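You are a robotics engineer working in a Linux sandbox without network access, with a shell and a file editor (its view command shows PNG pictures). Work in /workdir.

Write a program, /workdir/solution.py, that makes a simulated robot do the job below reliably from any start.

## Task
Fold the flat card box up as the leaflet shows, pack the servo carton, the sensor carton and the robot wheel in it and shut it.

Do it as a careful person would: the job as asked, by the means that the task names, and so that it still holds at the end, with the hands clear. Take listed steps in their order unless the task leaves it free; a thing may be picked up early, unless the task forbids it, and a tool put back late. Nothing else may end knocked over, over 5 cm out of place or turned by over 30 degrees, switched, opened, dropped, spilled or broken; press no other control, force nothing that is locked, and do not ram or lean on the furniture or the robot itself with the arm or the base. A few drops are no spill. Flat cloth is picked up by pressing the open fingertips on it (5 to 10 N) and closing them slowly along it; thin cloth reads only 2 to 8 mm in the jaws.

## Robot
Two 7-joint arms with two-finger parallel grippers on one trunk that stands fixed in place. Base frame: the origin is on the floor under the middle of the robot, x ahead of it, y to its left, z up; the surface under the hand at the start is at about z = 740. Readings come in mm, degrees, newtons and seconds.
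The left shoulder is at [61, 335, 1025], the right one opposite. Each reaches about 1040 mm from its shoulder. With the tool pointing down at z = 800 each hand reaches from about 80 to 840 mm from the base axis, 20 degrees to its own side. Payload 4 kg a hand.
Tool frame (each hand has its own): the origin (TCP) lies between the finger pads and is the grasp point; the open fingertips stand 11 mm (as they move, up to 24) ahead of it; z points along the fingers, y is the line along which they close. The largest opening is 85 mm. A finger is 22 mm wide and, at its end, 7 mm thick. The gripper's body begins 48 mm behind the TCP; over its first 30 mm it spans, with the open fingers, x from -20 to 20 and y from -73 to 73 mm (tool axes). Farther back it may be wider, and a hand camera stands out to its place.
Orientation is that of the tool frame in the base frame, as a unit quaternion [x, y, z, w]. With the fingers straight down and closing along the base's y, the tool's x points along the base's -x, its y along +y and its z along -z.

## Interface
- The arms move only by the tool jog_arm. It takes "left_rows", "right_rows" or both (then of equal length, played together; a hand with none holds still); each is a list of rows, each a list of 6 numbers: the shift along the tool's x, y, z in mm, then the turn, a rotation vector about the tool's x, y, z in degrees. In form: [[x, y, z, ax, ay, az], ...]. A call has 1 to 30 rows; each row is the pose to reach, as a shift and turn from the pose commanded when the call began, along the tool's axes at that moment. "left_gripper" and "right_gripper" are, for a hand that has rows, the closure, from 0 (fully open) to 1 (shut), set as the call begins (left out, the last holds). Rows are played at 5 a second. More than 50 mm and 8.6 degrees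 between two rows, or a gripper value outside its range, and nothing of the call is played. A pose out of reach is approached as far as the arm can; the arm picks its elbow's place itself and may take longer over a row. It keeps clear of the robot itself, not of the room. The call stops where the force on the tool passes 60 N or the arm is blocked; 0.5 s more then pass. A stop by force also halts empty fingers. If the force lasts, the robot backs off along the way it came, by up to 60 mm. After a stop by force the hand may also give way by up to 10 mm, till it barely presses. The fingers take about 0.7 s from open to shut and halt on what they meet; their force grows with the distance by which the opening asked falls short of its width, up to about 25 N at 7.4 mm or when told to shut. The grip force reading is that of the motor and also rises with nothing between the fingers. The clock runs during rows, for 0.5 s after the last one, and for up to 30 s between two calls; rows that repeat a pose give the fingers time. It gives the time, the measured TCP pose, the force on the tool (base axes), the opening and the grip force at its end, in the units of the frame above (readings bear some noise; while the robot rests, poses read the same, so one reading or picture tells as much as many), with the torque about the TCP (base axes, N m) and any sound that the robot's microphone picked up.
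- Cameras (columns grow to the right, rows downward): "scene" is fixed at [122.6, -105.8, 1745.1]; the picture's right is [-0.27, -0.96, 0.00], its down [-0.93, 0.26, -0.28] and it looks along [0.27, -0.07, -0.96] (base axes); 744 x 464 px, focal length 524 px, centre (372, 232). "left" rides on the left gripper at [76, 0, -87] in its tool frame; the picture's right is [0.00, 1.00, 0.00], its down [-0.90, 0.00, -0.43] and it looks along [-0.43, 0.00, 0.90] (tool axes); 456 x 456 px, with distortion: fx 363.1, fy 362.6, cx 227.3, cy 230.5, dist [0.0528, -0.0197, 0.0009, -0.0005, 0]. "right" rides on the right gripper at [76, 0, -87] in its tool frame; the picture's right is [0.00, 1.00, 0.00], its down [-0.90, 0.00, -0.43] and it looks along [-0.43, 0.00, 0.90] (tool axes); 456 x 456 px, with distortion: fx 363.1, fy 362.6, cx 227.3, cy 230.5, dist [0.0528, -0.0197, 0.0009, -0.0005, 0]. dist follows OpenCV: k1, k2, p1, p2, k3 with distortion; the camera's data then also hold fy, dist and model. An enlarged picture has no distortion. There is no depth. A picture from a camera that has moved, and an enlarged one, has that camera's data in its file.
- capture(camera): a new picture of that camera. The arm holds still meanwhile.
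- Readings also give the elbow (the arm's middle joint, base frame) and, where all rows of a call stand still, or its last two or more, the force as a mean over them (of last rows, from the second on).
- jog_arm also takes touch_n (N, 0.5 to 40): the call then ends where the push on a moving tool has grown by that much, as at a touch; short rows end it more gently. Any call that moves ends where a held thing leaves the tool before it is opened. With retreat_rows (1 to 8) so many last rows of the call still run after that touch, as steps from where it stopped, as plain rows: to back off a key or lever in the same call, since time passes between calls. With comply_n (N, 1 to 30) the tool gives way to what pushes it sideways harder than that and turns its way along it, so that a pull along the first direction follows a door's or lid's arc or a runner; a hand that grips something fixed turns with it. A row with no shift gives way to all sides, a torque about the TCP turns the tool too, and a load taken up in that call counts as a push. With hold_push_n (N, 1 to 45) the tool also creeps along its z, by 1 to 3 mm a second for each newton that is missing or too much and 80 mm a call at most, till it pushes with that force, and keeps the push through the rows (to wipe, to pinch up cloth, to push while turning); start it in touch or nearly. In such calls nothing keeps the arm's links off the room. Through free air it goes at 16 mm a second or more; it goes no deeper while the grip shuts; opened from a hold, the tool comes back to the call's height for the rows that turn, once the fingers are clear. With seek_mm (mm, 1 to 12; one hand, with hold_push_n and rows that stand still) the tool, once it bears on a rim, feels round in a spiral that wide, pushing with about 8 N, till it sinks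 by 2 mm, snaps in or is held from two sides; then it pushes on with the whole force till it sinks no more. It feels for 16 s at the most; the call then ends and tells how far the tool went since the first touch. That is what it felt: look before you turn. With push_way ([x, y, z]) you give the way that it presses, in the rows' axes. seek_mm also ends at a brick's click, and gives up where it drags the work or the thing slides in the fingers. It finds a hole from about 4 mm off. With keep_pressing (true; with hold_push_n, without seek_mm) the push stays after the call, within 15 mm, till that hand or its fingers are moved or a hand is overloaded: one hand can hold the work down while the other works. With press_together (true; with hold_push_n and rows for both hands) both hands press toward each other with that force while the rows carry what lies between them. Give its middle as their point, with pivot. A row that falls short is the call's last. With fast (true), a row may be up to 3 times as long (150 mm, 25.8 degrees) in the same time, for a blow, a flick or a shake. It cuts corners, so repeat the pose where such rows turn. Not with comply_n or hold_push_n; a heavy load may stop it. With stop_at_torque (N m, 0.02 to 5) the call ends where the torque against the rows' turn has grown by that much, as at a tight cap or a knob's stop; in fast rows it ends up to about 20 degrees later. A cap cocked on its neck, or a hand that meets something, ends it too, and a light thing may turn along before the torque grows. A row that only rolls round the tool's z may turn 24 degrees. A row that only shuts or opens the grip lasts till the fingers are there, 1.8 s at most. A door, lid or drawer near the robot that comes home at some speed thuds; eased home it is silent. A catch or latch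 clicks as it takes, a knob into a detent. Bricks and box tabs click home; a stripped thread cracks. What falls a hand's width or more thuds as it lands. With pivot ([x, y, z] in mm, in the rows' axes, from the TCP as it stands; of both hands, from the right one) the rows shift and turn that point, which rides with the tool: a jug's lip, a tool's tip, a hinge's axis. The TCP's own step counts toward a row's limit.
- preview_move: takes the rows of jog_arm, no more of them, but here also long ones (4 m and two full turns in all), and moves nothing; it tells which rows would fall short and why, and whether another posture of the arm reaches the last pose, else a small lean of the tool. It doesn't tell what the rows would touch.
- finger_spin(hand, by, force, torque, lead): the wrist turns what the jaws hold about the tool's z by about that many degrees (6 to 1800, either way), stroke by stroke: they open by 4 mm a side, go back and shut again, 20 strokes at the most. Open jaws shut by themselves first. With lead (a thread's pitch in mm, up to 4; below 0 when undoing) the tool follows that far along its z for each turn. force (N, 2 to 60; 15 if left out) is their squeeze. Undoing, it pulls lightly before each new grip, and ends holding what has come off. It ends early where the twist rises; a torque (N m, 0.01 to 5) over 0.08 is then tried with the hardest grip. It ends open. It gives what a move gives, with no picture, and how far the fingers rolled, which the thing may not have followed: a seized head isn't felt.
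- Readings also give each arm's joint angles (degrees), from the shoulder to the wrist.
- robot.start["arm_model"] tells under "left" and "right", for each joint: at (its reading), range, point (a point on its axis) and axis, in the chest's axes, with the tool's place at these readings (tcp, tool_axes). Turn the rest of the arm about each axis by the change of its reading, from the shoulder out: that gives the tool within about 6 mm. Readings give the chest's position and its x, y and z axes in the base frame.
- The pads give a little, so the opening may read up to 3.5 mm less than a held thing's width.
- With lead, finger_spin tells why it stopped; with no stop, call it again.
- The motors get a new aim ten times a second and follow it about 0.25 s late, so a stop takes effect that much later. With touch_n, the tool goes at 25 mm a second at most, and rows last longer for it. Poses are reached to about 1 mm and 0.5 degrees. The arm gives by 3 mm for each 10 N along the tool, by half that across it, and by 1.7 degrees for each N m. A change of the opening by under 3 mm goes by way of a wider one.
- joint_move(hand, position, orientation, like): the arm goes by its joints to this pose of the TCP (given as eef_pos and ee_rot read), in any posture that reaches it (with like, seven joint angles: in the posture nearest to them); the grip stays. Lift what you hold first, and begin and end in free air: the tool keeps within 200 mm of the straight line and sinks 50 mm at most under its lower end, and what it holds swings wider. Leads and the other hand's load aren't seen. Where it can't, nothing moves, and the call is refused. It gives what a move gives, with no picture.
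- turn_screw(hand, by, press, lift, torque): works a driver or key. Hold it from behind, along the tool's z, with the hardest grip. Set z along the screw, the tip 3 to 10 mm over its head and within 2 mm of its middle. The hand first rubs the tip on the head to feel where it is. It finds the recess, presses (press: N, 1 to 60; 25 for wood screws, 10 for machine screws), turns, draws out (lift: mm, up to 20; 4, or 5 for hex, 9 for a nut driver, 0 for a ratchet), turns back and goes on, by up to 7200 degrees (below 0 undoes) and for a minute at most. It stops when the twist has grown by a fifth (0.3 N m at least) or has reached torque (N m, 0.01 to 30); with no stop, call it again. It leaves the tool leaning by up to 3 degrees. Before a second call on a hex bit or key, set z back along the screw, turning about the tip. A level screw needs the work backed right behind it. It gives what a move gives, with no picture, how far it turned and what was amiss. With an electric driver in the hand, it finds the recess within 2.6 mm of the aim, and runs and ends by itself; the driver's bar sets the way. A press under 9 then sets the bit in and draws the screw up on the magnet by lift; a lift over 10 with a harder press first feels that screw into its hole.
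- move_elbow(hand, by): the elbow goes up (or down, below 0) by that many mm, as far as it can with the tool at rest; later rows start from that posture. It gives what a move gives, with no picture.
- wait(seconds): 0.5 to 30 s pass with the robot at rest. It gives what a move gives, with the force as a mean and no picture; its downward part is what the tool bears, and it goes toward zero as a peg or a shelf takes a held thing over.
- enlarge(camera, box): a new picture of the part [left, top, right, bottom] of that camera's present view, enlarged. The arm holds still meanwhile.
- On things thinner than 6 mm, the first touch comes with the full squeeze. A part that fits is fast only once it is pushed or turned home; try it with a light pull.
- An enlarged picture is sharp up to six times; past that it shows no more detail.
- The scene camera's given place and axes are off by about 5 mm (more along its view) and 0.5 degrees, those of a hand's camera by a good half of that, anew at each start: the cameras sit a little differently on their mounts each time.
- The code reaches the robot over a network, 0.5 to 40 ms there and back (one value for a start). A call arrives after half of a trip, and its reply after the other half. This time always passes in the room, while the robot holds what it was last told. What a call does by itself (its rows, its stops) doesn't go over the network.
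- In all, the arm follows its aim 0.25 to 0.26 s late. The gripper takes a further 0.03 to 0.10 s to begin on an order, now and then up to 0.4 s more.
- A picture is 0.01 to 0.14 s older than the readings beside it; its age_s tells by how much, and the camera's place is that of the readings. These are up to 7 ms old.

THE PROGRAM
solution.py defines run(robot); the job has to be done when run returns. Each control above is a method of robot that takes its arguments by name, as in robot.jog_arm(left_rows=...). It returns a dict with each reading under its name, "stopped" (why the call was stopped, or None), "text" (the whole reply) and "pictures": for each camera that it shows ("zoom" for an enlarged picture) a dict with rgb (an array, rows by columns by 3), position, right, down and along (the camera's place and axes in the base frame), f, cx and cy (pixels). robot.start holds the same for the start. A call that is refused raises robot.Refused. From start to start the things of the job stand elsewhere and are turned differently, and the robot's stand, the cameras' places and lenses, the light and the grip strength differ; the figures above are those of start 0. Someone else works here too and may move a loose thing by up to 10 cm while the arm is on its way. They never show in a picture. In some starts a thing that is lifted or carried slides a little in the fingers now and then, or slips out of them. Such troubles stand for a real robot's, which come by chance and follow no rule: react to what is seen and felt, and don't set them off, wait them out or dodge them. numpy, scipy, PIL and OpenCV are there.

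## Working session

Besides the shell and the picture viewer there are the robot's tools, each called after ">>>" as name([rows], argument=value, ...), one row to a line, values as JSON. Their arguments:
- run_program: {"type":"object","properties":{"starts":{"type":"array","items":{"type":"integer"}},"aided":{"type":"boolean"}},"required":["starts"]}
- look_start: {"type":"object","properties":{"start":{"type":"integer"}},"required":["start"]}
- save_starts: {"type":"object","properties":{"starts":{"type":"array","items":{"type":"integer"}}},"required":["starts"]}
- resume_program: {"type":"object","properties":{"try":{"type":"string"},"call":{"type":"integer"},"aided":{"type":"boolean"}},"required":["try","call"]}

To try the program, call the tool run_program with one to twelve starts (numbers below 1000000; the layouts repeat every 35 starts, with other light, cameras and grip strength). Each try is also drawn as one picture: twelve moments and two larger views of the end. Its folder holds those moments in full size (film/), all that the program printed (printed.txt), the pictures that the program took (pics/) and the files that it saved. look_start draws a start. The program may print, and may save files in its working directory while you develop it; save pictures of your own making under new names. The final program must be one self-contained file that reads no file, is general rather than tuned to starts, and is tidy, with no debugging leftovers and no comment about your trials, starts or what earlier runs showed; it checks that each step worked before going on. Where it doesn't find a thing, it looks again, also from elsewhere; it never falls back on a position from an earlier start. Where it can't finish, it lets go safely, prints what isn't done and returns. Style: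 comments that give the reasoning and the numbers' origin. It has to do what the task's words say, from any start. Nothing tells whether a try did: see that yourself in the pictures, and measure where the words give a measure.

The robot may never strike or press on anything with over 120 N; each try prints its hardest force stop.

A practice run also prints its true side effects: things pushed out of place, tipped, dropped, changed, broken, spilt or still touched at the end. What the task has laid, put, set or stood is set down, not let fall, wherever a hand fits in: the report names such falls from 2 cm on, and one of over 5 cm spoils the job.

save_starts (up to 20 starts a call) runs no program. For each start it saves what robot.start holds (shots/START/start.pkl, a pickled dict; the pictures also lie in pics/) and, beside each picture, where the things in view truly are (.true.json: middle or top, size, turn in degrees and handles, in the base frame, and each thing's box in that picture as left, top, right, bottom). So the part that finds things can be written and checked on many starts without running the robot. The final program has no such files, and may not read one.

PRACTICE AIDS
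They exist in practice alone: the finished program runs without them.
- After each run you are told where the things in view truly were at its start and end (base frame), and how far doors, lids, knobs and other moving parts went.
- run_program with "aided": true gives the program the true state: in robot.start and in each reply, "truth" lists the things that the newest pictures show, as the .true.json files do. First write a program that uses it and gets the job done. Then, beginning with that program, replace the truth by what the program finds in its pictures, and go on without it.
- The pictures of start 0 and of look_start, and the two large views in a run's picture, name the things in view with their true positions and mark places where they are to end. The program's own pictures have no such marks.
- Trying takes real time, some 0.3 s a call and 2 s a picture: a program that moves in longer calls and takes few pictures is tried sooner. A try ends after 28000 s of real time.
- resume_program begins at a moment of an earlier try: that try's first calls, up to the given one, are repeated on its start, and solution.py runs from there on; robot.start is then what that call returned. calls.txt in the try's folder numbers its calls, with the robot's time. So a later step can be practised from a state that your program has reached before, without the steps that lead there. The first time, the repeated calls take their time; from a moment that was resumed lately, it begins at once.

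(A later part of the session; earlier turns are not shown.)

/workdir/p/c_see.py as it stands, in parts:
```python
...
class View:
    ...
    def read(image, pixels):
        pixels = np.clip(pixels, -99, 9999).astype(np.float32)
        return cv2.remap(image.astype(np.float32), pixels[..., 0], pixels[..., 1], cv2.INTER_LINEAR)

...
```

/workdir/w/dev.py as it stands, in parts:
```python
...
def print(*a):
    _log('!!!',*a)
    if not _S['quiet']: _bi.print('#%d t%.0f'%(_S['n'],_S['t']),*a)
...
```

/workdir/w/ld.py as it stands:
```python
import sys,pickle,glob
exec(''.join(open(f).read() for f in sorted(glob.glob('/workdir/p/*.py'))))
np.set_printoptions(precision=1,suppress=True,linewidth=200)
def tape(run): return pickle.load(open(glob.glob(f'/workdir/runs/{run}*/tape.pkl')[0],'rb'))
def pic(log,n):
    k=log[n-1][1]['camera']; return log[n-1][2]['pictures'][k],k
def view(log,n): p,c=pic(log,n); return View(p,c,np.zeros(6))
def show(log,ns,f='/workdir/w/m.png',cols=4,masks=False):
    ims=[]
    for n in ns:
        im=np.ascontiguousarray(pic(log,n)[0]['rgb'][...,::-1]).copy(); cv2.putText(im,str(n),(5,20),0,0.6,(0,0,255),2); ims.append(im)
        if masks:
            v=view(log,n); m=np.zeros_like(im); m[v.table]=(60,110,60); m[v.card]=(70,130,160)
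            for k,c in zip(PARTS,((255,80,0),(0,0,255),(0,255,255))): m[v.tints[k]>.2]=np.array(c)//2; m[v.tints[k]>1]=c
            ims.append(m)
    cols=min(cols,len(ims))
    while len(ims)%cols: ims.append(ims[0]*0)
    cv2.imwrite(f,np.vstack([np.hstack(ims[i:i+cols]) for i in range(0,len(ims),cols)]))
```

>>> run_program(starts=[23,33,15,19,21,31,6,27], aided=true)

```text
start 23: the program ran to its end; ended at 833 s after 446 calls; force stops 0; side effects: none; picture: runs/047_start23/film.png
truly, at the start (base frame, mm): flat card box middle [512.0, -260.0, 742.0], turned 13.0 degrees; servo carton middle [363.0, 131.0, 752.0], turned 152.0 degrees; flat card box inside top [512.0, -258.0, 743.0], turned 13.0 degrees; sensor carton middle [725.0, 58.0, 750.0], turned 124.0 degrees; robot wheel middle [538.0, 114.0, 750.0], turned -119.0 degrees; flat card box left back ear middle [374.0, -181.0, 742.0], turned to -0.0 degrees (shut 90.0, open 0.0); flat card box lid flap middle [444.0, 42.0, 741.0], turned to -0.0 degrees (shut 90.0, open 0.0); flat card box back wall middle [489.0, -154.0, 742.0], turned to -0.1 degrees (shut 90.0, open 0.0); flat card box left side middle [397.0, -286.0, 742.0], turned to -0.0 degrees (shut 90.0, open 0.0); flat card box left lid wing middle [360.0, -74.0, 741.0], turned to -0.0 degrees (shut 90.0, open 0.0); flat card box lid middle [466.0, -54.0, 741.0], turned to 0.1 degrees (shut 90.0, open 0.0); flat card box right back ear middle [604.0, -129.0, 742.0], turned to -0.0 degrees (shut 90.0, open 0.0); flat card box right lid wing middle [570.0, -27.0, 741.0], turned to -0.0 degrees (shut 90.0, open 0.0); flat card box left front ear middle [421.0, -391.0, 742.0], turned to -0.0 degrees (shut 90.0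, open 0.0); flat card box front wall middle [536.0, -366.0, 742.0], turned to 0.0 degrees (shut 90.0, open 0.0); flat card box right side middle [628.0, -234.0, 742.0], turned to -0.0 degrees (shut 90.0, open 0.0)
truly, at the end (base frame, mm): flat card box wall top middle [405.0, 67.0, 795.0], turned to 89.6 degrees (shut 90.0, open 0.0); flat card box front wall middle [405.0, 70.0, 768.0], turned to 89.5 degrees (shut 90.0, open 0.0); flat card box inner wall middle [405.0, 63.0, 768.0], turned to 89.6 degrees (shut 90.0, open 0.0); flat card box lid middle [403.0, -17.0, 791.0], turned to 93.0 degrees (shut 90.0, open 0.0); flat card box lid flap middle [405.0, 59.0, 766.0], turned to 87.1 degrees (shut 90.0, open 0.0); flat card box right lid wing middle [320.0, -13.0, 771.0], turned to 99.9 degrees (shut 90.0, open 0.0); flat card box left lid wing middle [487.0, -17.0, 771.0], turned to 100.1 degrees (shut 90.0, open 0.0); flat card box right side middle [312.0, -10.0, 768.0], turned to 90.7 degrees (shut 90.0, open 0.0); flat card box left side middle [495.0, -14.0, 768.0], turned to 89.5 degrees (shut 90.0, open 0.0); flat card box back wall middle [402.0, -94.0, 768.0], turned to 89.5 degrees (shut 90.0, open 0.0); box leaflet middle [771.0, -236.0, 873.0], turned -83.0 degrees
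truly, parts that move: flat card box left back ear turns from 90 (shut) to 0 (open) degrees: -0 at the start, -66.8 to 164.6 on the way, 89.6 at the end; flat card box lid flap turns from 90 (shut) to 0 (open) degrees: -0 at the start, -0 to 122.3 on the way, 87.1 at the end; flat card box back wall turns from 90 (shut) to 0 (open) degrees: -0.1 at the start, -1.1 to 91.2 on the way, 89.5 at the end; flat card box left side turns from 90 (shut) to 0 (open) degrees: -0 at the start, -0 to 157.5 on the way, 89.5 at the end; flat card box left lid wing turns from 90 (shut) to 0 (open) degrees: -0 at the start, -0.2 to 172 on the way, 100.1 at the end; flat card box lid turns from 90 (shut) to 0 (open) degrees: 0.1 at the start, -0.5 to 93 on the way, 93 at the end; flat card box right back ear turns from 90 (shut) to 0 (open) degrees: -0 at the start, -72.7 to 164 on the way, 90.1 at the end; flat card box right lid wing turns from 90 (shut) to 0 (open) degrees: -0 at the start, -0 to 172 on the way, 99.9 at the end
#446 t832 The box is folded, packed and shut.

start 33: the program ran to its end; ended at 730 s after 336 calls; force stops 0; side effects: none; picture: runs/047_start33/film.png
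truly, at the start (base frame, mm): flat card box middle [579.0, -106.0, 741.0], turned -122.0 degrees; servo carton middle [349.0, -13.0, 752.0], turned -33.0 degrees; flat card box inside top [580.0, -107.0, 743.0], turned -122.0 degrees; sensor carton middle [517.0, 64.0, 753.0], turned -95.0 degrees; robot wheel middle [620.0, 176.0, 750.0], turned -18.0 degrees; flat card box right front ear middle [425.0, -150.0, 741.0], turned to -0.0 degrees (shut 90.0, open 0.0); flat card box right side middle [517.0, -206.0, 741.0], turned to -0.0 degrees (shut 90.0, open 0.0); flat card box left front ear middle [549.0, 51.0, 741.0], turned to -0.0 degrees (shut 90.0, open 0.0); flat card box front wall middle [487.0, -49.0, 741.0], turned to -0.0 degrees (shut 90.0, open 0.0); flat card box wall top middle [461.0, -33.0, 741.0], turned to 0.0 degrees (shut 90.0, open 0.0); flat card box inner wall middle [436.0, -18.0, 741.0], turned to 0.0 degrees (shut 90.0, open 0.0); flat card box right back ear middle [608.0, -263.0, 741.0], turned to 0.0 degrees (shut 90.0, open 0.0); flat card box left side middle [641.0, -5.0, 741.0], turned to -0.0 degrees (shut 90.0, open 0.0); flat card box back wall middle [671.0, -163.0, 741.0], turned to -0.0 degrees (shut 90.0, open 0.0)
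truly, at the end (base frame, mm): flat card box middle [462.0, 1.0, 788.0], turned -167.0 degrees; servo carton middle [716.0, 325.0, 752.0], turned -150.0 degrees; flat card box inside top [462.0, -1.0, 788.0], turned -167.0 degrees; sensor carton middle [677.0, 270.0, 750.0], turned -120.0 degrees; robot wheel middle [620.0, 176.0, 750.0], turned -18.0 degrees; flat card box wall top middle [454.0, 34.0, 876.0], turned to 91.3 degrees (shut 90.0, open 0.0); flat card box front wall middle [450.0, 52.0, 857.0], turned to 89.5 degrees (shut 90.0, open 0.0); flat card box inner wall middle [451.0, 46.0, 853.0], turned to 88.0 degrees (shut 90.0, open 0.0); flat card box left side middle [554.0, 7.0, 810.0], turned to 89.6 degrees (shut 90.0, open 0.0); flat card box right side middle [376.0, -35.0, 810.0], turned to 90.7 degrees (shut 90.0, open 0.0); flat card box right lid wing middle [426.0, -213.0, 762.0], turned to 100.1 degrees (shut 90.0, open 0.0); flat card box lid middle [506.0, -191.0, 742.0], turned to -0.1 degrees (shut 90.0, open 0.0); flat card box lid flap middle [529.0, -287.0, 742.0], turned to 0.2 degrees (shut 90.0, open 0.0); flat card box left back ear middle [541.0, -63.0, 765.0], turned to 89.6 degrees (shut 90.0, open 0.0); flat card box right back ear middle [420.0, -91.0, 764.0], turned to 88.4 degrees (shut 90.0, open 0.0); flat card box left lid wing middle [612.0, -170.0, 742.0], turned to 0.3 degrees (shut 90.0, open 0.0)
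truly, parts that move: flat card box right front ear turns from 90 (shut) to 0 (open) degrees: -0 at the start, -70.1 to 163.2 on the way, 89.6 at the end; flat card box right side turns from 90 (shut) to 0 (open) degrees: -0 at the start, -0.1 to 158.4 on the way, 90.7 at the end; flat card box left front ear turns from 90 (shut) to 0 (open) degrees: -0 at the start, -66.6 to 162.4 on the way, 89.6 at the end; flat card box front wall turns from 90 (shut) to 0 (open) degrees: -0 at the start, -0.1 to 90.5 on the way, 89.5 at the end; flat card box wall top turns from 90 (shut) to 0 (open) degrees: 0 at the start, 0 to 98.4 on the way, 91.3 at the end; flat card box inner wall turns from 90 (shut) to 0 (open) degrees: 0 at the start, -0.1 to 110 on the way, 88 at the end; flat card box right back ear turns from 90 (shut) to 0 (open) degrees: 0 at the start, -70 to 162.4 on the way, 88.4 at the end; flat card box left side turns from 90 (shut) to 0 (open) degrees: -0 at the start, -0.1 to 157.5 on the way, 89.6 at the end
#45 t106 Trying to place the blank: the sensor carton has met something on its way down.
#62 t131 Trying to place the blank: the sensor carton has met something on its way down.
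#296 t590 Trying to fold the wings in: the left hand fell short.
#316 t638 Trying to fold the wings in: the finger does not find the card's edge.
#326 t685 Trying to fold the wings in: the left hand fell short.
#336 t730 Trying to fold the wings in: the left hand fell short.
#336 t730 Not done: fold the wings in; fold the flap in; set the tray on its floor; pack the servo carton; pack the sensor carton; pack the robot wheel; shut the lid.

start 15: the program ran to its end; ended at 463 s after 212 calls; force stops 2, the hardest at 60 N; side effects: none; picture: runs/047_start15/film.png
truly, at the start (base frame, mm): flat card box middle [457.0, -47.0, 741.0], turned -155.0 degrees; servo carton middle [654.0, 74.0, 752.0], turned -39.0 degrees; flat card box inside top [458.0, -49.0, 743.0], turned -155.0 degrees; sensor carton middle [523.0, 106.0, 753.0], turned 178.0 degrees; robot wheel middle [644.0, 184.0, 750.0], turned -118.0 degrees; flat card box back wall middle [503.0, -146.0, 741.0], turned to -0.0 degrees (shut 90.0, open 0.0); flat card box right back ear middle [395.0, -194.0, 741.0], turned to 0.0 degrees (shut 90.0, open 0.0); flat card box right side middle [350.0, -97.0, 741.0], turned to -0.0 degrees (shut 90.0, open 0.0); flat card box lid middle [546.0, -239.0, 741.0], turned to 0.0 degrees (shut 90.0, open 0.0); flat card box right lid wing middle [450.0, -287.0, 741.0], turned to 0.0 degrees (shut 90.0, open 0.0); flat card box left back ear middle [609.0, -96.0, 741.0], turned to 0.0 degrees (shut 90.0, open 0.0); flat card box left side middle [564.0, 2.0, 741.0], turned to -0.0 degrees (shut 90.0, open 0.0); flat card box front wall middle [412.0, 51.0, 741.0], turned to 0.0 degrees (shut 90.0, open 0.0); flat card box right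 front ear middle [305.0, 1.0, 741.0], turned to 0.0 degrees (shut 90.0, open 0.0); flat card box wall top middle [399.0, 78.0, 741.0], turned to 0.0 degrees (shut 90.0, open 0.0); flat card box left lid wing middle [645.0, -197.0, 741.0], turned to 0.0 degrees (shut 90.0, open 0.0)
truly, at the end (base frame, mm): flat card box middle [536.0, 67.0, 742.0], turned -177.0 degrees; servo carton middle [673.0, 74.0, 752.0], turned -45.0 degrees; flat card box inside top [536.0, 65.0, 743.0], turned -177.0 degrees; sensor carton middle [714.0, 132.0, 750.0], turned -177.0 degrees; robot wheel middle [668.0, 171.0, 750.0], turned -114.0 degrees; flat card box right front ear middle [444.0, 170.0, 768.0], turned to 4.5 degrees (shut 90.0, open 0.0); flat card box right side middle [447.0, 62.0, 768.0], turned to 95.1 degrees (shut 90.0, open 0.0); flat card box front wall middle [530.0, 175.0, 742.0], turned to 0.0 degrees (shut 90.0, open 0.0); flat card box lid middle [547.0, -144.0, 741.0], turned to 0.0 degrees (shut 90.0, open 0.0); flat card box wall top middle [529.0, 205.0, 742.0], turned to 1.0 degrees (shut 90.0, open 0.0); flat card box right lid wing middle [440.0, -153.0, 742.0], turned to 0.5 degrees (shut 90.0, open 0.0); flat card box right back ear middle [454.0, -45.0, 768.0], turned to 3.6 degrees (shut 90.0, open 0.0); flat card box inner wall middle [527.0, 234.0, 743.0], turned to 1.0 degrees (shut 90.0, open 0.0); flat card box lid flap middle [552.0, -242.0, 742.0], turned to 0.5 degrees (shut 90.0, open 0.0); flat card box left front ear middle [635.0, 177.0, 768.0], turned to -25.2 degrees (shut 90.0, open 0.0); flat card box left side middle [628.0, 72.0, 768.0], turned to 88.4 degrees (shut 90.0, open 0.0)
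truly, parts that move: flat card box back wall turns from 90 (shut) to 0 (open) degrees: -0 at the start, -7.1 to 0.8 on the way, -0 at the end; flat card box right back ear turns from 90 (shut) to 0 (open) degrees: 0 at the start, -74.1 to 22.4 on the way, 3.6 at the end; flat card box right side turns from 90 (shut) to 0 (open) degrees: -0 at the start, -0.1 to 159.6 on the way, 95.1 at the end; flat card box lid turns from 90 (shut) to 0 (open) degrees: 0 at the start, -0.5 to 5.3 on the way, 0 at the end; flat card box right lid wing turns from 90 (shut) to 0 (open) degrees: 0 at the start, 0 to 0.6 on the way, 0.5 at the end; flat card box left back ear turns from 90 (shut) to 0 (open) degrees: 0 at the start, -67.1 to 0.1 on the way, -13.9 at the end; flat card box left side turns from 90 (shut) to 0 (open) degrees: -0 at the start, -0 to 157.6 on the way, 88.4 at the end; flat card box front wall turns from 90 (shut) to 0 (open) degrees: 0 at the start, -2.6 to 2.2 on the way, 0 at the end
#94 t209 Trying to fold the sides up: the near side is at 54 degrees.
#138 t326 Trying to fold the ears in: stopped in row 13 (right hand): the force on the tool passed its limit at 60 N (the readings are from after the stop); the commanded pose is now the measured one.
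#162 t369 Trying to fold the ears in: stopped in row 20 (right hand): the force on the tool passed its limit at 60 N (the readings are from after the stop); the commanded pose is now the measured one.
#187 t414 Trying to fold the ears in: the near front ear is at 19 degrees, the near back ear is at -5 degrees.
#212 t462 Trying to fold the ears in: the near front ear is at 6 degrees, the near back ear is at 2 degrees.
#212 t462 Not done: fold the ears in; square the sides; roll the front wall over; lock the inner wall; raise the back wall; fold the wings in; fold the flap in; set the tray on its floor; pack the servo carton; pack the sensor carton; pack the robot wheel; shut the lid.

start 19: the program ran to its end; ended at 768 s after 384 calls; force stops 0; side effects: none; picture: runs/047_start19/film.png
truly, at the start (base frame, mm): flat card box middle [523.0, -181.0, 742.0], turned 144.0 degrees; servo carton middle [430.0, 93.0, 752.0], turned 179.0 degrees; flat card box inside top [522.0, -182.0, 743.0], turned 144.0 degrees; sensor carton middle [725.0, 138.0, 750.0], turned 15.0 degrees; robot wheel middle [608.0, 67.0, 750.0], turned -82.0 degrees; flat card box back wall middle [459.0, -268.0, 742.0], turned to -0.1 degrees (shut 90.0, open 0.0); flat card box right front ear middle [492.0, -24.0, 742.0], turned to -0.0 degrees (shut 90.0, open 0.0); flat card box left back ear middle [554.0, -338.0, 742.0], turned to -0.0 degrees (shut 90.0, open 0.0); flat card box right back ear middle [364.0, -197.0, 742.0], turned to -0.0 degrees (shut 90.0, open 0.0); flat card box left side middle [618.0, -251.0, 742.0], turned to -0.0 degrees (shut 90.0, open 0.0); flat card box right side middle [428.0, -111.0, 742.0], turned to -0.0 degrees (shut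 90.0, open 0.0); flat card box lid middle [398.0, -351.0, 741.0], turned to 0.1 degrees (shut 90.0, open 0.0); flat card box inner wall middle [622.0, -46.0, 742.0], turned to 0.0 degrees (shut 90.0, open 0.0); flat card box front wall middle [587.0, -94.0, 742.0], turned to 0.0 degrees (shut 90.0, open 0.0); flat card box left lid wing middle [482.0, -417.0, 741.0], turned to -0.0 degrees (shut 90.0, open 0.0); flat card box wall top middle [605.0, -70.0, 742.0], turned to -0.0 degrees (shut 90.0, open 0.0)
truly, at the end (base frame, mm): flat card box middle [444.0, 30.0, 741.0], turned 179.0 degrees; flat card box wall top middle [446.0, 109.0, 794.0], turned to 93.2 degrees (shut 90.0, open 0.0); flat card box front wall middle [446.0, 112.0, 768.0], turned to 89.5 degrees (shut 90.0, open 0.0); flat card box lid flap middle [446.0, 100.0, 769.0], turned to 86.2 degrees (shut 90.0, open 0.0); flat card box inner wall middle [446.0, 105.0, 768.0], turned to 86.1 degrees (shut 90.0, open 0.0); flat card box lid middle [444.0, 23.0, 793.0], turned to 93.5 degrees (shut 90.0, open 0.0); flat card box right lid wing middle [361.0, 28.0, 773.0], turned to 99.9 degrees (shut 90.0, open 0.0); flat card box left lid wing middle [528.0, 24.0, 773.0], turned to 100.0 degrees (shut 90.0, open 0.0); flat card box right side middle [353.0, 32.0, 768.0], turned to 90.8 degrees (shut 90.0, open 0.0); flat card box left side middle [536.0, 28.0, 768.0], turned to 89.6 degrees (shut 90.0, open 0.0); flat card box back wall middle [443.0, -53.0, 768.0], turned to 87.7 degrees (shut 90.0, open 0.0)
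truly, parts that move: flat card box back wall turns from 90 (shut) to 0 (open) degrees: -0.1 at the start, -1.1 to 91.1 on the way, 87.7 at the end; flat card box right front ear turns from 90 (shut) to 0 (open) degrees: -0 at the start, -71.1 to 162.7 on the way, 89.6 at the end; flat card box left back ear turns from 90 (shut) to 0 (open) degrees: -0 at the start, -65.5 to 164.4 on the way, 89.5 at the end; flat card box right back ear turns from 90 (shut) to 0 (open) degrees: -0 at the start, -71 to 162.5 on the way, 89.5 at the end; flat card box left side turns from 90 (shut) to 0 (open) degrees: -0 at the start, -0 to 157.1 on the way, 89.6 at the end; flat card box right side turns from 90 (shut) to 0 (open) degrees: -0 at the start, -0.8 to 158.7 on the way, 90.8 at the end; flat card box lid turns from 90 (shut) to 0 (open) degrees: 0.1 at the start, -0.4 to 93.5 on the way, 93.5 at the end; flat card box inner wall turns from 90 (shut) to 0 (open) degrees: 0 at the start, 0 to 109.6 on the way, 86.1 at the end
#384 t768 The box is folded, packed and shut.

start 21: the program ran to its end; ended at 753 s after 383 calls; force stops 0; side effects: none; picture: runs/047_start21/film.png
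truly, at the start (base frame, mm): flat card box middle [338.0, -15.0, 741.0], turned -170.0 degrees; servo carton middle [278.0, 245.0, 752.0], turned 92.0 degrees; flat card box inside top [338.0, -16.0, 743.0], turned -170.0 degrees; sensor carton middle [542.0, -19.0, 750.0], turned -10.0 degrees; robot wheel middle [503.0, 182.0, 750.0], turned -135.0 degrees; flat card box left front ear middle [435.0, 113.0, 741.0], turned to -0.0 degrees (shut 90.0, open 0.0); flat card box inner wall middle [308.0, 150.0, 741.0], turned to -0.0 degrees (shut 90.0, open 0.0); flat card box wall top middle [313.0, 121.0, 741.0], turned to -0.0 degrees (shut 90.0, open 0.0); flat card box left back ear middle [473.0, -99.0, 741.0], turned to 0.0 degrees (shut 90.0, open 0.0); flat card box front wall middle [318.0, 92.0, 741.0], turned to -0.0 degrees (shut 90.0, open 0.0); flat card box left side middle [454.0, 7.0, 741.0], turned to 0.0 degrees (shut 90.0, open 0.0); flat card box back wall middle [358.0, -121.0, 741.0], turned to -0.0 degrees (shut 90.0, open 0.0); flat card box left lid wing middle [482.0, -206.0, 741.0], turned to 0.0 degrees (shut 90.0, open 0.0); box leaflet middle [722.0, -146.0, 873.0], turned -93.0 degrees; flat card box lid middle [376.0, -222.0, 741.0], turned to 0.0 degrees (shut 90.0, open 0.0); flat card box right back ear middle [241.0, -142.0, 741.0], turned to 0.0 degrees (shut 90.0, open 0.0)
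truly, at the end (base frame, mm): flat card box middle [393.0, 13.0, 741.0], turned -179.0 degrees; flat card box wall top middle [392.0, 92.0, 794.0], turned to 91.6 degrees (shut 90.0, open 0.0); flat card box lid flap middle [392.0, 83.0, 772.0], turned to 87.1 degrees (shut 90.0, open 0.0); flat card box lid middle [393.0, 6.0, 794.0], turned to 92.6 degrees (shut 90.0, open 0.0); flat card box front wall middle [392.0, 95.0, 768.0], turned to 89.5 degrees (shut 90.0, open 0.0); flat card box inner wall middle [392.0, 88.0, 768.0], turned to 87.6 degrees (shut 90.0, open 0.0); flat card box right lid wing middle [309.0, 8.0, 774.0], turned to 99.9 degrees (shut 90.0, open 0.0); flat card box left lid wing middle [476.0, 11.0, 774.0], turned to 100.1 degrees (shut 90.0, open 0.0); flat card box right side middle [302.0, 12.0, 768.0], turned to 90.8 degrees (shut 90.0, open 0.0); flat card box left side middle [485.0, 15.0, 768.0], turned to 89.5 degrees (shut 90.0, open 0.0); flat card box back wall middle [394.0, -70.0, 768.0], turned to 87.7 degrees (shut 90.0, open 0.0); box leaflet middle [722.0, -146.0, 873.0], turned -93.0 degrees
truly, parts that move: flat card box left front ear turns from 90 (shut) to 0 (open) degrees: -0 at the start, -65.9 to 161.3 on the way, 89.6 at the end; flat card box inner wall turns from 90 (shut) to 0 (open) degrees: -0 at the start, -0 to 108.8 on the way, 87.6 at the end; flat card box wall top turns from 90 (shut) to 0 (open) degrees: -0 at the start, -0.2 to 98.4 on the way, 91.6 at the end; flat card box left back ear turns from 90 (shut) to 0 (open) degrees: 0 at the start, -65.9 to 164.1 on the way, 89.5 at the end; flat card box front wall turns from 90 (shut) to 0 (open) degrees: -0 at the start, -0.1 to 90.5 on the way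, 89.5 at the end; flat card box left side turns from 90 (shut) to 0 (open) degrees: 0 at the start, 0 to 157.2 on the way, 89.5 at the end; flat card box back wall turns from 90 (shut) to 0 (open) degrees: -0 at the start, -1.1 to 91.2 on the way, 87.7 at the end; flat card box left lid wing turns from 90 (shut) to 0 (open) degrees: 0 at the start, 0 to 172 on the way, 100.1 at the end
#383 t753 The box is folded, packed and shut.

start 31: the program ran to its end; ended at 784 s after 351 calls; force stops 0; side effects: none; picture: runs/047_start31/film.png
truly, at the start (base frame, mm): flat card box middle [428.0, -207.0, 741.0], turned 158.0 degrees; servo carton middle [488.0, 43.0, 752.0], turned -13.0 degrees; flat card box inside top [428.0, -209.0, 743.0], turned 158.0 degrees; sensor carton middle [292.0, 207.0, 750.0], turned -163.0 degrees; robot wheel middle [487.0, 127.0, 750.0], turned -173.0 degrees; box leaflet middle [715.0, -274.0, 873.0], turned -90.0 degrees; flat card box left back ear middle [498.0, -351.0, 741.0], turned to 0.0 degrees (shut 90.0, open 0.0); flat card box left side middle [538.0, -251.0, 741.0], turned to 0.0 degrees (shut 90.0, open 0.0); flat card box left lid wing middle [448.0, -447.0, 741.0], turned to 0.0 degrees (shut 90.0, open 0.0); flat card box back wall middle [388.0, -308.0, 741.0], turned to -0.0 degrees (shut 90.0, open 0.0); flat card box left front ear middle [578.0, -151.0, 741.0], turned to -0.0 degrees (shut 90.0, open 0.0); flat card box lid middle [350.0, -404.0, 741.0], turned to 0.0 degrees (shut 90.0, open 0.0); flat card box front wall middle [468.0, -107.0, 741.0], turned to -0.0 degrees (shut 90.0, open 0.0); flat card box wall top middle [479.0, -79.0, 741.0], turned to -0.0 degrees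 (shut 90.0, open 0.0); flat card box right back ear middle [279.0, -263.0, 741.0], turned to 0.0 degrees (shut 90.0, open 0.0); flat card box lid flap middle [313.0, -495.0, 741.0], turned to 0.0 degrees (shut 90.0, open 0.0)
truly, at the end (base frame, mm): flat card box middle [444.0, 12.0, 741.0], turned -177.0 degrees; servo carton middle [700.0, 189.0, 752.0], turned 0.0 degrees; flat card box inside top [445.0, 11.0, 743.0], turned -177.0 degrees; sensor carton middle [631.0, 189.0, 750.0], turned -150.0 degrees; robot wheel middle [693.0, 108.0, 750.0], turned -173.0 degrees; flat card box wall top middle [441.0, 91.0, 794.0], turned to 92.3 degrees (shut 90.0, open 0.0); flat card box lid flap middle [459.0, -293.0, 784.0], turned to 0.6 degrees (shut 90.0, open 0.0); flat card box left lid wing middle [538.0, -192.0, 786.0], turned to 100.3 degrees (shut 90.0, open 0.0); flat card box right lid wing middle [371.0, -200.0, 786.0], turned to 100.2 degrees (shut 90.0, open 0.0); flat card box front wall middle [441.0, 94.0, 768.0], turned to 89.5 degrees (shut 90.0, open 0.0); flat card box inner wall middle [441.0, 87.0, 768.0], turned to 86.9 degrees (shut 90.0, open 0.0); flat card box lid middle [454.0, -196.0, 766.0], turned to -0.7 degrees (shut 90.0, open 0.0); flat card box right front ear middle [379.0, 88.0, 767.0], turned to 89.6 degrees (shut 90.0, open 0.0); flat card box left front ear middle [502.0, 94.0, 767.0], turned to 89.6 degrees (shut 90.0, open 0.0); flat card box right side middle [354.0, 8.0, 768.0], turned to 91.2 degrees (shut 90.0, open 0.0); flat card box left side middle [535.0, 17.0, 768.0], turned to 91.4 degrees (shut 90.0, open 0.0)
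truly, parts that move: flat card box left back ear turns from 90 (shut) to 0 (open) degrees: 0 at the start, -86.8 to 0.1 on the way, -48.4 at the end; flat card box left side turns from 90 (shut) to 0 (open) degrees: 0 at the start, 0 to 157.8 on the way, 91.4 at the end; flat card box left lid wing turns from 90 (shut) to 0 (open) degrees: 0 at the start, 0 to 172 on the way, 100.3 at the end; flat card box back wall turns from 90 (shut) to 0 (open) degrees: -0 at the start, -13 to 88 on the way, 11.1 at the end; flat card box left front ear turns from 90 (shut) to 0 (open) degrees: -0 at the start, -68.1 to 164.9 on the way, 89.6 at the end; flat card box lid turns from 90 (shut) to 0 (open) degrees: 0 at the start, -2 to 9.8 on the way, -0.7 at the end; flat card box front wall turns from 90 (shut) to 0 (open) degrees: -0 at the start, -5.3 to 90.5 on the way, 89.5 at the end; flat card box wall top turns from 90 (shut) to 0 (open) degrees: -0 at the start, -0.3 to 98.4 on the way, 92.3 at the end
#168 t346 Trying to fold the ears in: the near front ear is at 6 degrees, the near back ear is at -4 degrees, the far front ear is at 0 degrees.
#327 t662 Trying to fold the wings in: the back wall is at 11 degrees.
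#335 t703 Trying to fold the wings in: the back wall is at 11 degrees.
#343 t744 Trying to fold the wings in: the back wall is at 11 degrees.
#351 t784 Trying to fold the wings in: the back wall is at 11 degrees.
#351 t784 Not done: fold the wings in; fold the flap in; set the tray on its floor; pack the servo carton; pack the sensor carton; pack the robot wheel; shut the lid.

start 6: the program ran to its end; ended at 701 s after 353 calls; force stops 0; side effects: none; picture: runs/047_start6/film.png
truly, at the start (base frame, mm): flat card box middle [381.0, 18.0, 741.0], turned -162.0 degrees; servo carton middle [314.0, 284.0, 752.0], turned -35.0 degrees; flat card box inside top [381.0, 16.0, 743.0], turned -162.0 degrees; sensor carton middle [647.0, 209.0, 750.0], turned -21.0 degrees; robot wheel middle [511.0, 247.0, 750.0], turned 11.0 degrees; flat card box back wall middle [414.0, -85.0, 741.0], turned to -0.0 degrees (shut 90.0, open 0.0); flat card box right side middle [268.0, -19.0, 741.0], turned to -0.0 degrees (shut 90.0, open 0.0); flat card box right back ear middle [302.0, -121.0, 741.0], turned to 0.0 degrees (shut 90.0, open 0.0); flat card box left side middle [493.0, 54.0, 741.0], turned to 0.0 degrees (shut 90.0, open 0.0); flat card box left back ear middle [526.0, -48.0, 741.0], turned to 0.0 degrees (shut 90.0, open 0.0); flat card box front wall middle [347.0, 121.0, 741.0], turned to -0.0 degrees (shut 90.0, open 0.0); flat card box lid middle [446.0, -183.0, 741.0], turned to 0.0 degrees (shut 90.0, open 0.0); flat card box left front ear middle [460.0, 157.0, 741.0], turned to -0.0 degrees (shut 90.0, open 0.0); flat card box right front ear middle [235.0, 84.0, 741.0], turned to -0.0 degrees (shut 90.0, open 0.0); flat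 card box right lid wing middle [345.0, -219.0, 741.0], turned to 0.0 degrees (shut 90.0, open 0.0); flat card box wall top middle [338.0, 149.0, 741.0], turned to -0.0 degrees (shut 90.0, open 0.0)
truly, at the end (base frame, mm): flat card box middle [404.0, 12.0, 741.0], turned -179.0 degrees; flat card box wall top middle [403.0, 91.0, 795.0], turned to 89.9 degrees (shut 90.0, open 0.0); flat card box front wall middle [403.0, 94.0, 768.0], turned to 89.5 degrees (shut 90.0, open 0.0); flat card box inner wall middle [403.0, 87.0, 768.0], turned to 89.3 degrees (shut 90.0, open 0.0); flat card box lid middle [404.0, 7.0, 791.0], turned to 93.2 degrees (shut 90.0, open 0.0); flat card box lid flap middle [403.0, 83.0, 766.0], turned to 86.9 degrees (shut 90.0, open 0.0); flat card box left lid wing middle [487.0, 10.0, 771.0], turned to 100.2 degrees (shut 90.0, open 0.0); flat card box right lid wing middle [320.0, 8.0, 771.0], turned to 100.0 degrees (shut 90.0, open 0.0); flat card box left side middle [496.0, 14.0, 768.0], turned to 89.6 degrees (shut 90.0, open 0.0); flat card box right side middle [313.0, 11.0, 768.0], turned to 90.8 degrees (shut 90.0, open 0.0); flat card box back wall middle [405.0, -70.0, 768.0], turned to 89.3 degrees (shut 90.0, open 0.0); box leaflet middle [739.0, -121.0, 873.0], turned -96.0 degrees; black plug middle [359.0, -545.0, 746.0], turned -90.0 degrees; red plug middle [413.0, -585.0, 746.0], turned -90.0 degrees
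truly, parts that move: flat card box back wall turns from 90 (shut) to 0 (open) degrees: -0 at the start, -1 to 91.2 on the way, 89.3 at the end; flat card box right side turns from 90 (shut) to 0 (open) degrees: -0 at the start, -0 to 159.4 on the way, 90.8 at the end; flat card box right back ear turns from 90 (shut) to 0 (open) degrees: 0 at the start, -73.2 to 165 on the way, 90 at the end; flat card box left side turns from 90 (shut) to 0 (open) degrees: 0 at the start, 0 to 157.5 on the way, 89.6 at the end; flat card box left back ear turns from 90 (shut) to 0 (open) degrees: 0 at the start, -66.8 to 165.3 on the way, 89.6 at the end; flat card box front wall turns from 90 (shut) to 0 (open) degrees: -0 at the start, -0.1 to 90.5 on the way, 89.5 at the end; flat card box lid turns from 90 (shut) to 0 (open) degrees: 0 at the start, -0.5 to 93.2 on the way, 93.2 at the end; flat card box left front ear turns from 90 (shut) to 0 (open) degrees: -0 at the start, -66.9 to 161.9 on the way, 89.6 at the end
#353 t701 The box is folded, packed and shut.

start 27: the program ran to its end; ended at 747 s after 384 calls; force stops 0; side effects: none; picture: runs/047_start27/film.png
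truly, at the start (base frame, mm): flat card box middle [430.0, -108.0, 741.0], turned 178.0 degrees; servo carton middle [646.0, 36.0, 752.0], turned 117.0 degrees; flat card box inside top [430.0, -109.0, 743.0], turned 178.0 degrees; sensor carton middle [341.0, 87.0, 752.0], turned -117.0 degrees; robot wheel middle [406.0, 222.0, 750.0], turned 90.0 degrees; flat card box left back ear middle [544.0, -219.0, 741.0], turned to 0.0 degrees (shut 90.0, open 0.0); flat card box back wall middle [426.0, -216.0, 741.0], turned to 0.0 degrees (shut 90.0, open 0.0); flat card box left side middle [548.0, -112.0, 741.0], turned to -0.0 degrees (shut 90.0, open 0.0); flat card box left lid wing middle [530.0, -326.0, 741.0], turned to 0.0 degrees (shut 90.0, open 0.0); flat card box lid middle [423.0, -319.0, 741.0], turned to 0.0 degrees (shut 90.0, open 0.0); flat card box right back ear middle [308.0, -211.0, 741.0], turned to 0.0 degrees (shut 90.0, open 0.0); flat card box left front ear middle [551.0, -4.0, 742.0], turned to -0.0 degrees (shut 90.0, open 0.0); flat card box right lid wing middle [315.0, -318.0, 741.0], turned to 0.0 degrees (shut 90.0, open 0.0); flat card box right side middle [312.0, -104.0, 741.0], turned to 0.0 degrees (shut 90.0, open 0.0); flat card box front wall middle [433.0, 1.0, 741.0], turned to -0.0 degrees (shut 90.0, open 0.0); flat card box lid flap middle [419.0, -417.0, 741.0], turned to 0.0 degrees (shut 90.0, open 0.0)
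truly, at the end (base frame, mm): flat card box middle [401.0, 9.0, 741.0], turned -180.0 degrees; flat card box wall top middle [401.0, 88.0, 794.0], turned to 90.5 degrees (shut 90.0, open 0.0); flat card box lid flap middle [401.0, 79.0, 772.0], turned to 87.2 degrees (shut 90.0, open 0.0); flat card box front wall middle [401.0, 91.0, 768.0], turned to 89.5 degrees (shut 90.0, open 0.0); flat card box lid middle [401.0, 2.0, 794.0], turned to 92.5 degrees (shut 90.0, open 0.0); flat card box inner wall middle [401.0, 84.0, 768.0], turned to 88.7 degrees (shut 90.0, open 0.0); flat card box left lid wing middle [484.0, 6.0, 774.0], turned to 100.1 degrees (shut 90.0, open 0.0); flat card box right lid wing middle [317.0, 5.0, 774.0], turned to 99.9 degrees (shut 90.0, open 0.0); flat card box left side middle [493.0, 10.0, 768.0], turned to 89.5 degrees (shut 90.0, open 0.0); flat card box right side middle [309.0, 9.0, 768.0], turned to 90.4 degrees (shut 90.0, open 0.0); flat card box back wall middle [401.0, -73.0, 768.0], turned to 87.7 degrees (shut 90.0, open 0.0); box leaflet middle [796.0, -280.0, 873.0], turned -94.0 degrees
truly, parts that move: flat card box left back ear turns from 90 (shut) to 0 (open) degrees: 0 at the start, -67.5 to 164.8 on the way, 89.5 at the end; flat card box back wall turns from 90 (shut) to 0 (open) degrees: 0 at the start, -0.9 to 91.2 on the way, 87.7 at the end; flat card box left side turns from 90 (shut) to 0 (open) degrees: -0 at the start, -0 to 157.7 on the way, 89.5 at the end; flat card box left lid wing turns from 90 (shut) to 0 (open) degrees: 0 at the start, 0 to 172 on the way, 100.1 at the end; flat card box lid turns from 90 (shut) to 0 (open) degrees: 0 at the start, -0.4 to 92.5 on the way, 92.5 at the end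; flat card box right back ear turns from 90 (shut) to 0 (open) degrees: 0 at the start, -69.5 to 164.1 on the way, 89.5 at the end; flat card box left front ear turns from 90 (shut) to 0 (open) degrees: -0 at the start, -67.5 to 162.8 on the way, 89.6 at the end; flat card box right lid wing turns from 90 (shut) to 0 (open) degrees: 0 at the start, -0.1 to 172 on the way, 99.9 at the end
#384 t747 The box is folded, packed and shut.
```

```bash
cd /workdir
echo "--- 15"; grep -n -E "^==|^!!!|^#####" runs/047_start15/log.txt | cut -c1-190 | sed -n 2,18p; echo "--- 31"; grep -n -E "^==|^!!!|^#####" runs/047_start31/log.txt | grep -v sees | cut -c1-190 | sed -n 2,18p
```

```text
--- 15
10:== survey pose [ 458.1  -47.7 -155.2] err [-0.7  1.1 -0.2] q 1.0 
11:##### place the blank
16:== sees pose [ 458.1  -47.7 -155.2] err [-0.7  1.1 -0.2] q 1.0 
25:== sees pose [ 458.1  -47.7 -155.2] err [-0.7  1.1 -0.2] q 1.0 
30:== look pose [ 457.4  -48.1 -155.2] err [ 0.1  1.2 -0.2] q 1.0 
40:== look pose [ 400.6    5.  -177.1] err [ 0.4  1.  -0.1] q 1.0 
44:== look pose [ 400.9    5.2 -177. ] err [ 0.2  0.8 -0. ] q 1.0 
48:== calibrate pose [ 401.1    5.8 -176.9] err [-0.1  0.2  0.1] q 1.0 
49:##### fold the sides up
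89:== look pose [ 399.2    5.6 -177.1] err [-0.2 -0.6 -0.1] q 1.0 ns 54/91 nbe -20/-39 nfe -21/-39 fs 90/89 fbe -33/-33 ffe -33/-33
90:!!! Trying to fold the sides up: the near side is at 54 degrees.
108:== look pose [ 399.3    5.8 -177.1] err [-0.3 -0.8 -0.1] q 1.0 ns 107/95 nbe 0/-42 nfe 4/-42 fs 90/89 fbe -33/-33 ffe -33/-33
109:##### fold the ears in
133:== look pose [ 421.5   26.2 -181.4] err [ 2.5 -0.1  0.6] q 0.86 ns 98/95 nbe -2/-0 nfe 16/-10 fs 87/89 fbe 88/-13 ffe 84/-26
134:!!! Trying to fold the ears in: stopped in row 13 (right hand): the force on the tool passed its limit at 60 N (the readings are from after the stop); the commanded pose is now the measu
157:== look pose [ 462.    39.4 -179.2] err [ 0.  -0.4 -0.2] q 0.95 ns 96/95 nbe 1/1 nfe 14/-5 fs 89/89 fbe 88/-14 ffe 88/-26
158:!!! Trying to fold the ears in: stopped in row 20 (right hand): the force on the tool passed its limit at 60 N (the readings are from after the stop); the commanded pose is now the measu
--- 31
10:== survey pose [ 428.3 -207.   158.1] err [-0.3 -0.2  0.1] q 1.0 
11:##### place the blank
60:== look pose [ 427.9 -207.1  158.1] err [0.  0.2 0.1] q 1.0  sen[-1.3  4.2]
70:== look pose [420.  -20.9 174.5] err [-0.  -0.1 -0.5] q 1.0  sen[-1.3  4.2]
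74:== look pose [420.2 -20.8 174.5] err [-0.2 -0.2 -0.5] q 1.0  sen[-1.3  4.2]
83:== look pose [403.6   7.8 178.9] err [ 0.4 -0.8 -0.1] q 1.0  sen[-1.3  4.2]
87:== look pose [403.4   7.8 178.9] err [ 0.6 -0.8 -0.1] q 1.0  sen[-1.3  4.2]
91:== calibrate pose [403.7   7.7 179. ] err [ 0.3 -0.6 -0. ] q 1.0  sen[-1.3  4.2]
92:##### fold the sides up
132:== look pose [402.4   6.9 179. ] err [-0.3 -0.9  0. ] q 1.0 ns 91/91 nbe -39/-39 nfe -40/-39 fs 90/90 fbe -35/-34 ffe -34/-34 sen[-1.3  4.2]
133:##### fold the ears in
161:== look pose [447.4   7.8 180.9] err [-0.4  0.2 -0.1] q 0.88 ns 92/91 nbe -4/-4 nfe 6/5 fs 112/82 fbe 88/-34 ffe 0/-35 sen[-1.3  4.2]
162:!!! Trying to fold the ears in: the near front ear is at 6 degrees, the near back ear is at -4 degrees, the far front ear is at 0 degrees.
189:== look pose [446.7   8.3 181. ] err [ 0.3 -0.3  0. ] q 0.99 ns 81/80 nbe 91/90 nfe 91/90 fs 83/82 fbe 88/-34 ffe 80/91 sen[-1.3  4.2]
190:##### square the sides
207:== look pose [446.5   8.6 181.1] err [ 0.5 -0.6  0.1] q 0.98 ns 93/92 nbe 91/90 nfe 91/90 fs 91/90 fbe 88/-34 ffe 80/91 sen[-1.3  4.2]
208:##### roll the front wall over
```

```bash
cd /workdir && sed -n 133,160p runs/047_start31/log.txt | cut -c1-170; echo; sed -n 109,124p runs/047_start15/log.txt | cut -c1-200
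```

```text
##### fold the ears in
#140 t282 hover<stand_by L[  -1.8 -100.7  229.8] F[ 0.  -0.4 -0.1] w85 R[ -1.4 229.4 229.6] F[-0.1 -0.3  0.1] w86
#141 t283 fold_ears<_run_code L[  -0.9 -111.   102.9] F[ 0.2  0.3 -0.3] w0 R[  0.3 137.9 102.3] F[ 0.5  0.1 -0.5] w0
#142 t284 pinned<fold_ears L[   0.9 -113.3   17.6] F[ 0.1 -0.1  0.1] w0
#143 t286 pinned<fold_ears L[   0.5 -109.8    4.9] F[-1.2 -1.7 23.7] w0 wt 1
#144 t288 sweep_ears<fold_ears R[133.4  76.6  22.2] F[ 0.2 -1.1 -0.2] w0
#145 t295 sweep_ears<fold_ears R[85.2 76.7 21.6] F[10.5 27.3  8. ] w0 bw -13 lid 10 fw 3 nbe 36 ns 109 til 3 box[ -9.4 -13.3   2. ]
#146 t297 sweep_ears<fold_ears R[ 67.3 112.9  79. ] F[-0.8 -0.1 -0.4] w0 fs 89 bw -2 lid 2 fw 1 nbe 5 ns 91 til 1 box[-30.2 -25.6   9. ]
#147 t300 sweep_ears<fold_ears R[-134.6   76.1   21.6] F[-0.2  0.5  0.6] w0 box[-30.2 -25.6   9. ]
#148 t307 sweep_ears<fold_ears R[-70.6  44.4  22.3] F[-0.1  0.   0. ] w0 box[-30.2 -25.6   9. ]
#149 t309 sweep_ears<fold_ears R[-69.7 111.3  82.7] F[-0.4 -0.2 -0.3] w0 box[-30.2 -25.6   9. ]
#150 t310 pinned<fold_ears L[   0.3 -109.9   13.4] F[ 0.4  0.1 -0.3] w0 fw 0 box[-30.2 -24.6   9. ]
#151 t311 pinned<fold_ears L[   1.  -131.1   83.3] F[-0.2 -0.   0.8] w0 box[-30.2 -24.6   9. ]
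#152 t312 fold_ears<_run_code L[  -0.2 -140.3  100.6] F[0.3 0.1 0.4] w0 R[  0.3  50.6 105.1] F[ 0.8 -0.3 -0.7] w0 box[-30.2 -24.6   9. ]
#153 t314 pinned<fold_ears R[ 1.1 56.6 19.3] F[0.6 0.4 0.1] w0 box[-30.2 -24.6   9. ]
#154 t316 pinned<fold_ears R[ 0.4 51.   6.5] F[ 1.4  0.3 33.4] w0 bw 0 lid 0 til 0 box[-30.2 -24.6   9. ]
#155 t318 sweep_ears<fold_ears L[134.7 -76.7  21.2] F[0.2 0.5 0.1] w0 box[-30.2 -24.6   9. ]
#156 t325 sweep_ears<fold_ears L[ 77.4 -66.1  19.7] F[  6.6 -30.5   3.2] w0 bw 2 fw -5 wt 2 nbe -6 iw 2 nfe 37 ns 99 til 1 box[-35.7   2.3  10. ]
#157 t328 sweep_ears<fold_ears L[  68.3 -111.4   81.8] F[0.4 0.8 1.3] w0 bw 0 fw 0 wt 1 nbe -4 iw 1 nfe 5 ns 91 til 0 box[-48.7   1.1   2. ]
#158 t331 sweep_ears<fold_ears L[-141.   -75.1   50.7] F[ 9.1 -7.1 46.1] w0 fs 82 box[-48.7   1.1   2. ]
#159 t337 sweep_ears<fold_ears L[-70.  -42.5  21.7] F[ 0.1 -0.1  0.1] w0 ffe -35 box[-47.6  -0.9   2. ]
#160 t339 sweep_ears<fold_ears L[ -68.2 -114.2   78.8] F[ 0.9 -0.3 -0.3] w0 box[-47.6  -0.9   2. ]
#161 t340 pinned<fold_ears R[-0.8 54.1 15.8] F[-0.1  0.1  0.1] w0 box[-44.6  -1.9   2. ]
#162 t341 pinned<fold_ears R[-1.9 85.7 84.3] F[0.7 0.  0.3] w0 box[-44.6  -1.9   2. ]
#163 t342 lift<hover L[ -68.  -111.7  145.3] F[-0.5  0.8  0.8] w0 R[  0.7  86.5 148.4] F[ 0.5 -0.6 -0.4] w0 box[-44.6  -1.9   2. ]
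#164 t344 hover<stand_by L[  -0.3 -100.8  230.3] F[-0.2 -1.1 -0.1] w85 R[ -0.9 229.4 231.3] F[-0.1  1.4  0.4] w85 fla 1 box[-44.6  -1.9   2. ]
#165 t345 swing<hover L[   0.1 -100.2  229.5] F[-0.   0.3 -0.2] w85 [  19   18  -18   96    6   67 -128] box[-44.6  -1.9   2. ]
#166 t346 swing<hover R[  0.5 229.6 229.7] F[-0.7 -0.4  0.7] w85 [   2   11  -18  105    4   64 -112] box[-44.6  -1.9   2. ]

##### fold the ears in
#114 t278 hover<stand_by L[ -0.  -99.9 230. ] F[0.3 0.1 0.1] w85 R[ -0.4 229.8 229.9] F[-0.4  0.2 -0.3] w85
#115 t280 fold_ears<_run_code L[   1.2 -109.8  101.6] F[ 0.3 -0.2  0.2] w0 R[ -0.3 141.9  99.4] F[-0.4 -0.4 -1.2] w0
#116 t281 pinned<fold_ears L[  -0.2 -111.8   16.3] F[-1.1 -0.2 -0.6] w0
#117 t282 pinned<fold_ears L[  -0.5 -109.2    4.9] F[-0.5 -1.  24.5] w0 wt 1
#118 t285 sweep_ears<fold_ears R[134.6  76.7  21.1] F[-0.7  0.8  0. ] w0
#119 t292 sweep_ears<fold_ears R[72.2 56.4 19.9] F[ 2.3 18.2  2.4] w0 bw -3 nbe 7 ns 122 fw 2 nfe -41 til 2 box[-16.3 -31.4   2.1]
#120 t294 sweep_ears<fold_ears R[ 68.7 113.   78.9] F[ 0.3 -0.6  0.3] w0 bw 0 nbe 5 ns 95 fs 88 fw 0 til 0 box[-19.1 -27.3   4.1]
#121 t297 sweep_ears<fold_ears R[-140.8   77.1   48.7] F[ 6.2  9.  40.1] w0 fbe -31 fs 81 box[-19.1 -27.3   4.1]
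#122 t303 sweep_ears<fold_ears R[-69.8  43.4  22.9] F[ 0.1  0.  -0. ] w0 nbe 4 fbe -13 fs 89 ffe -26 box[-11.8 -21.6  -0.9]
#123 t306 sweep_ears<fold_ears R[-68.8 112.   81.4] F[-0.1  0.8 -0.1] w0 box[-11.8 -21.6  -0.9]
#124 t307 pinned<fold_ears L[  -0.3 -112.2   13.4] F[ 0.8 -0.4  0.6] w0 box[-10.9 -22.7  -0.9]
#125 t308 pinned<fold_ears L[  -0.4 -131.3   84. ] F[-0.4 -0.8  0.1] w0 box[-10.9 -22.7  -0.9]
#126 t309 fold_ears<_run_code L[   0.2 -140.3  100.4] F[-0.5 -0.7 -0.3] w0 R[ -1.6  50.2 105.1] F[ 0.1 -0.6 -0.4] w0 box[-10.9 -22.7  -0.9]
#127 t310 pinned<fold_ears R[-0.4 54.8 19.8] F[-0.1  0.5 -0.5] w0 box[-10.9 -22.7  -0.9]
#128 t312 pinned<fold_ears R[-0.8 49.6  6.5] F[-0.6 -1.1 33. ] w0 box[-10.9 -22.7  -0.9]
```

```bash
cd /workdir && python3 - <<'E'
exec(open('/workdir/w/ld.py').read())
st,log=tape('047_start15')
caps=[i+1 for i,l in enumerate(log) if l[0]=='capture']
print(caps)
c=[n for n in caps if 90<n<96]
show(log,c,masks=True)
E
```

```text
[3, 6, 9, 12, 17, 26, 31, 32, 42, 43, 47, 48, 52, 53, 93, 94, 112, 113, 137, 138, 161, 162, 186, 187, 211, 212]
```

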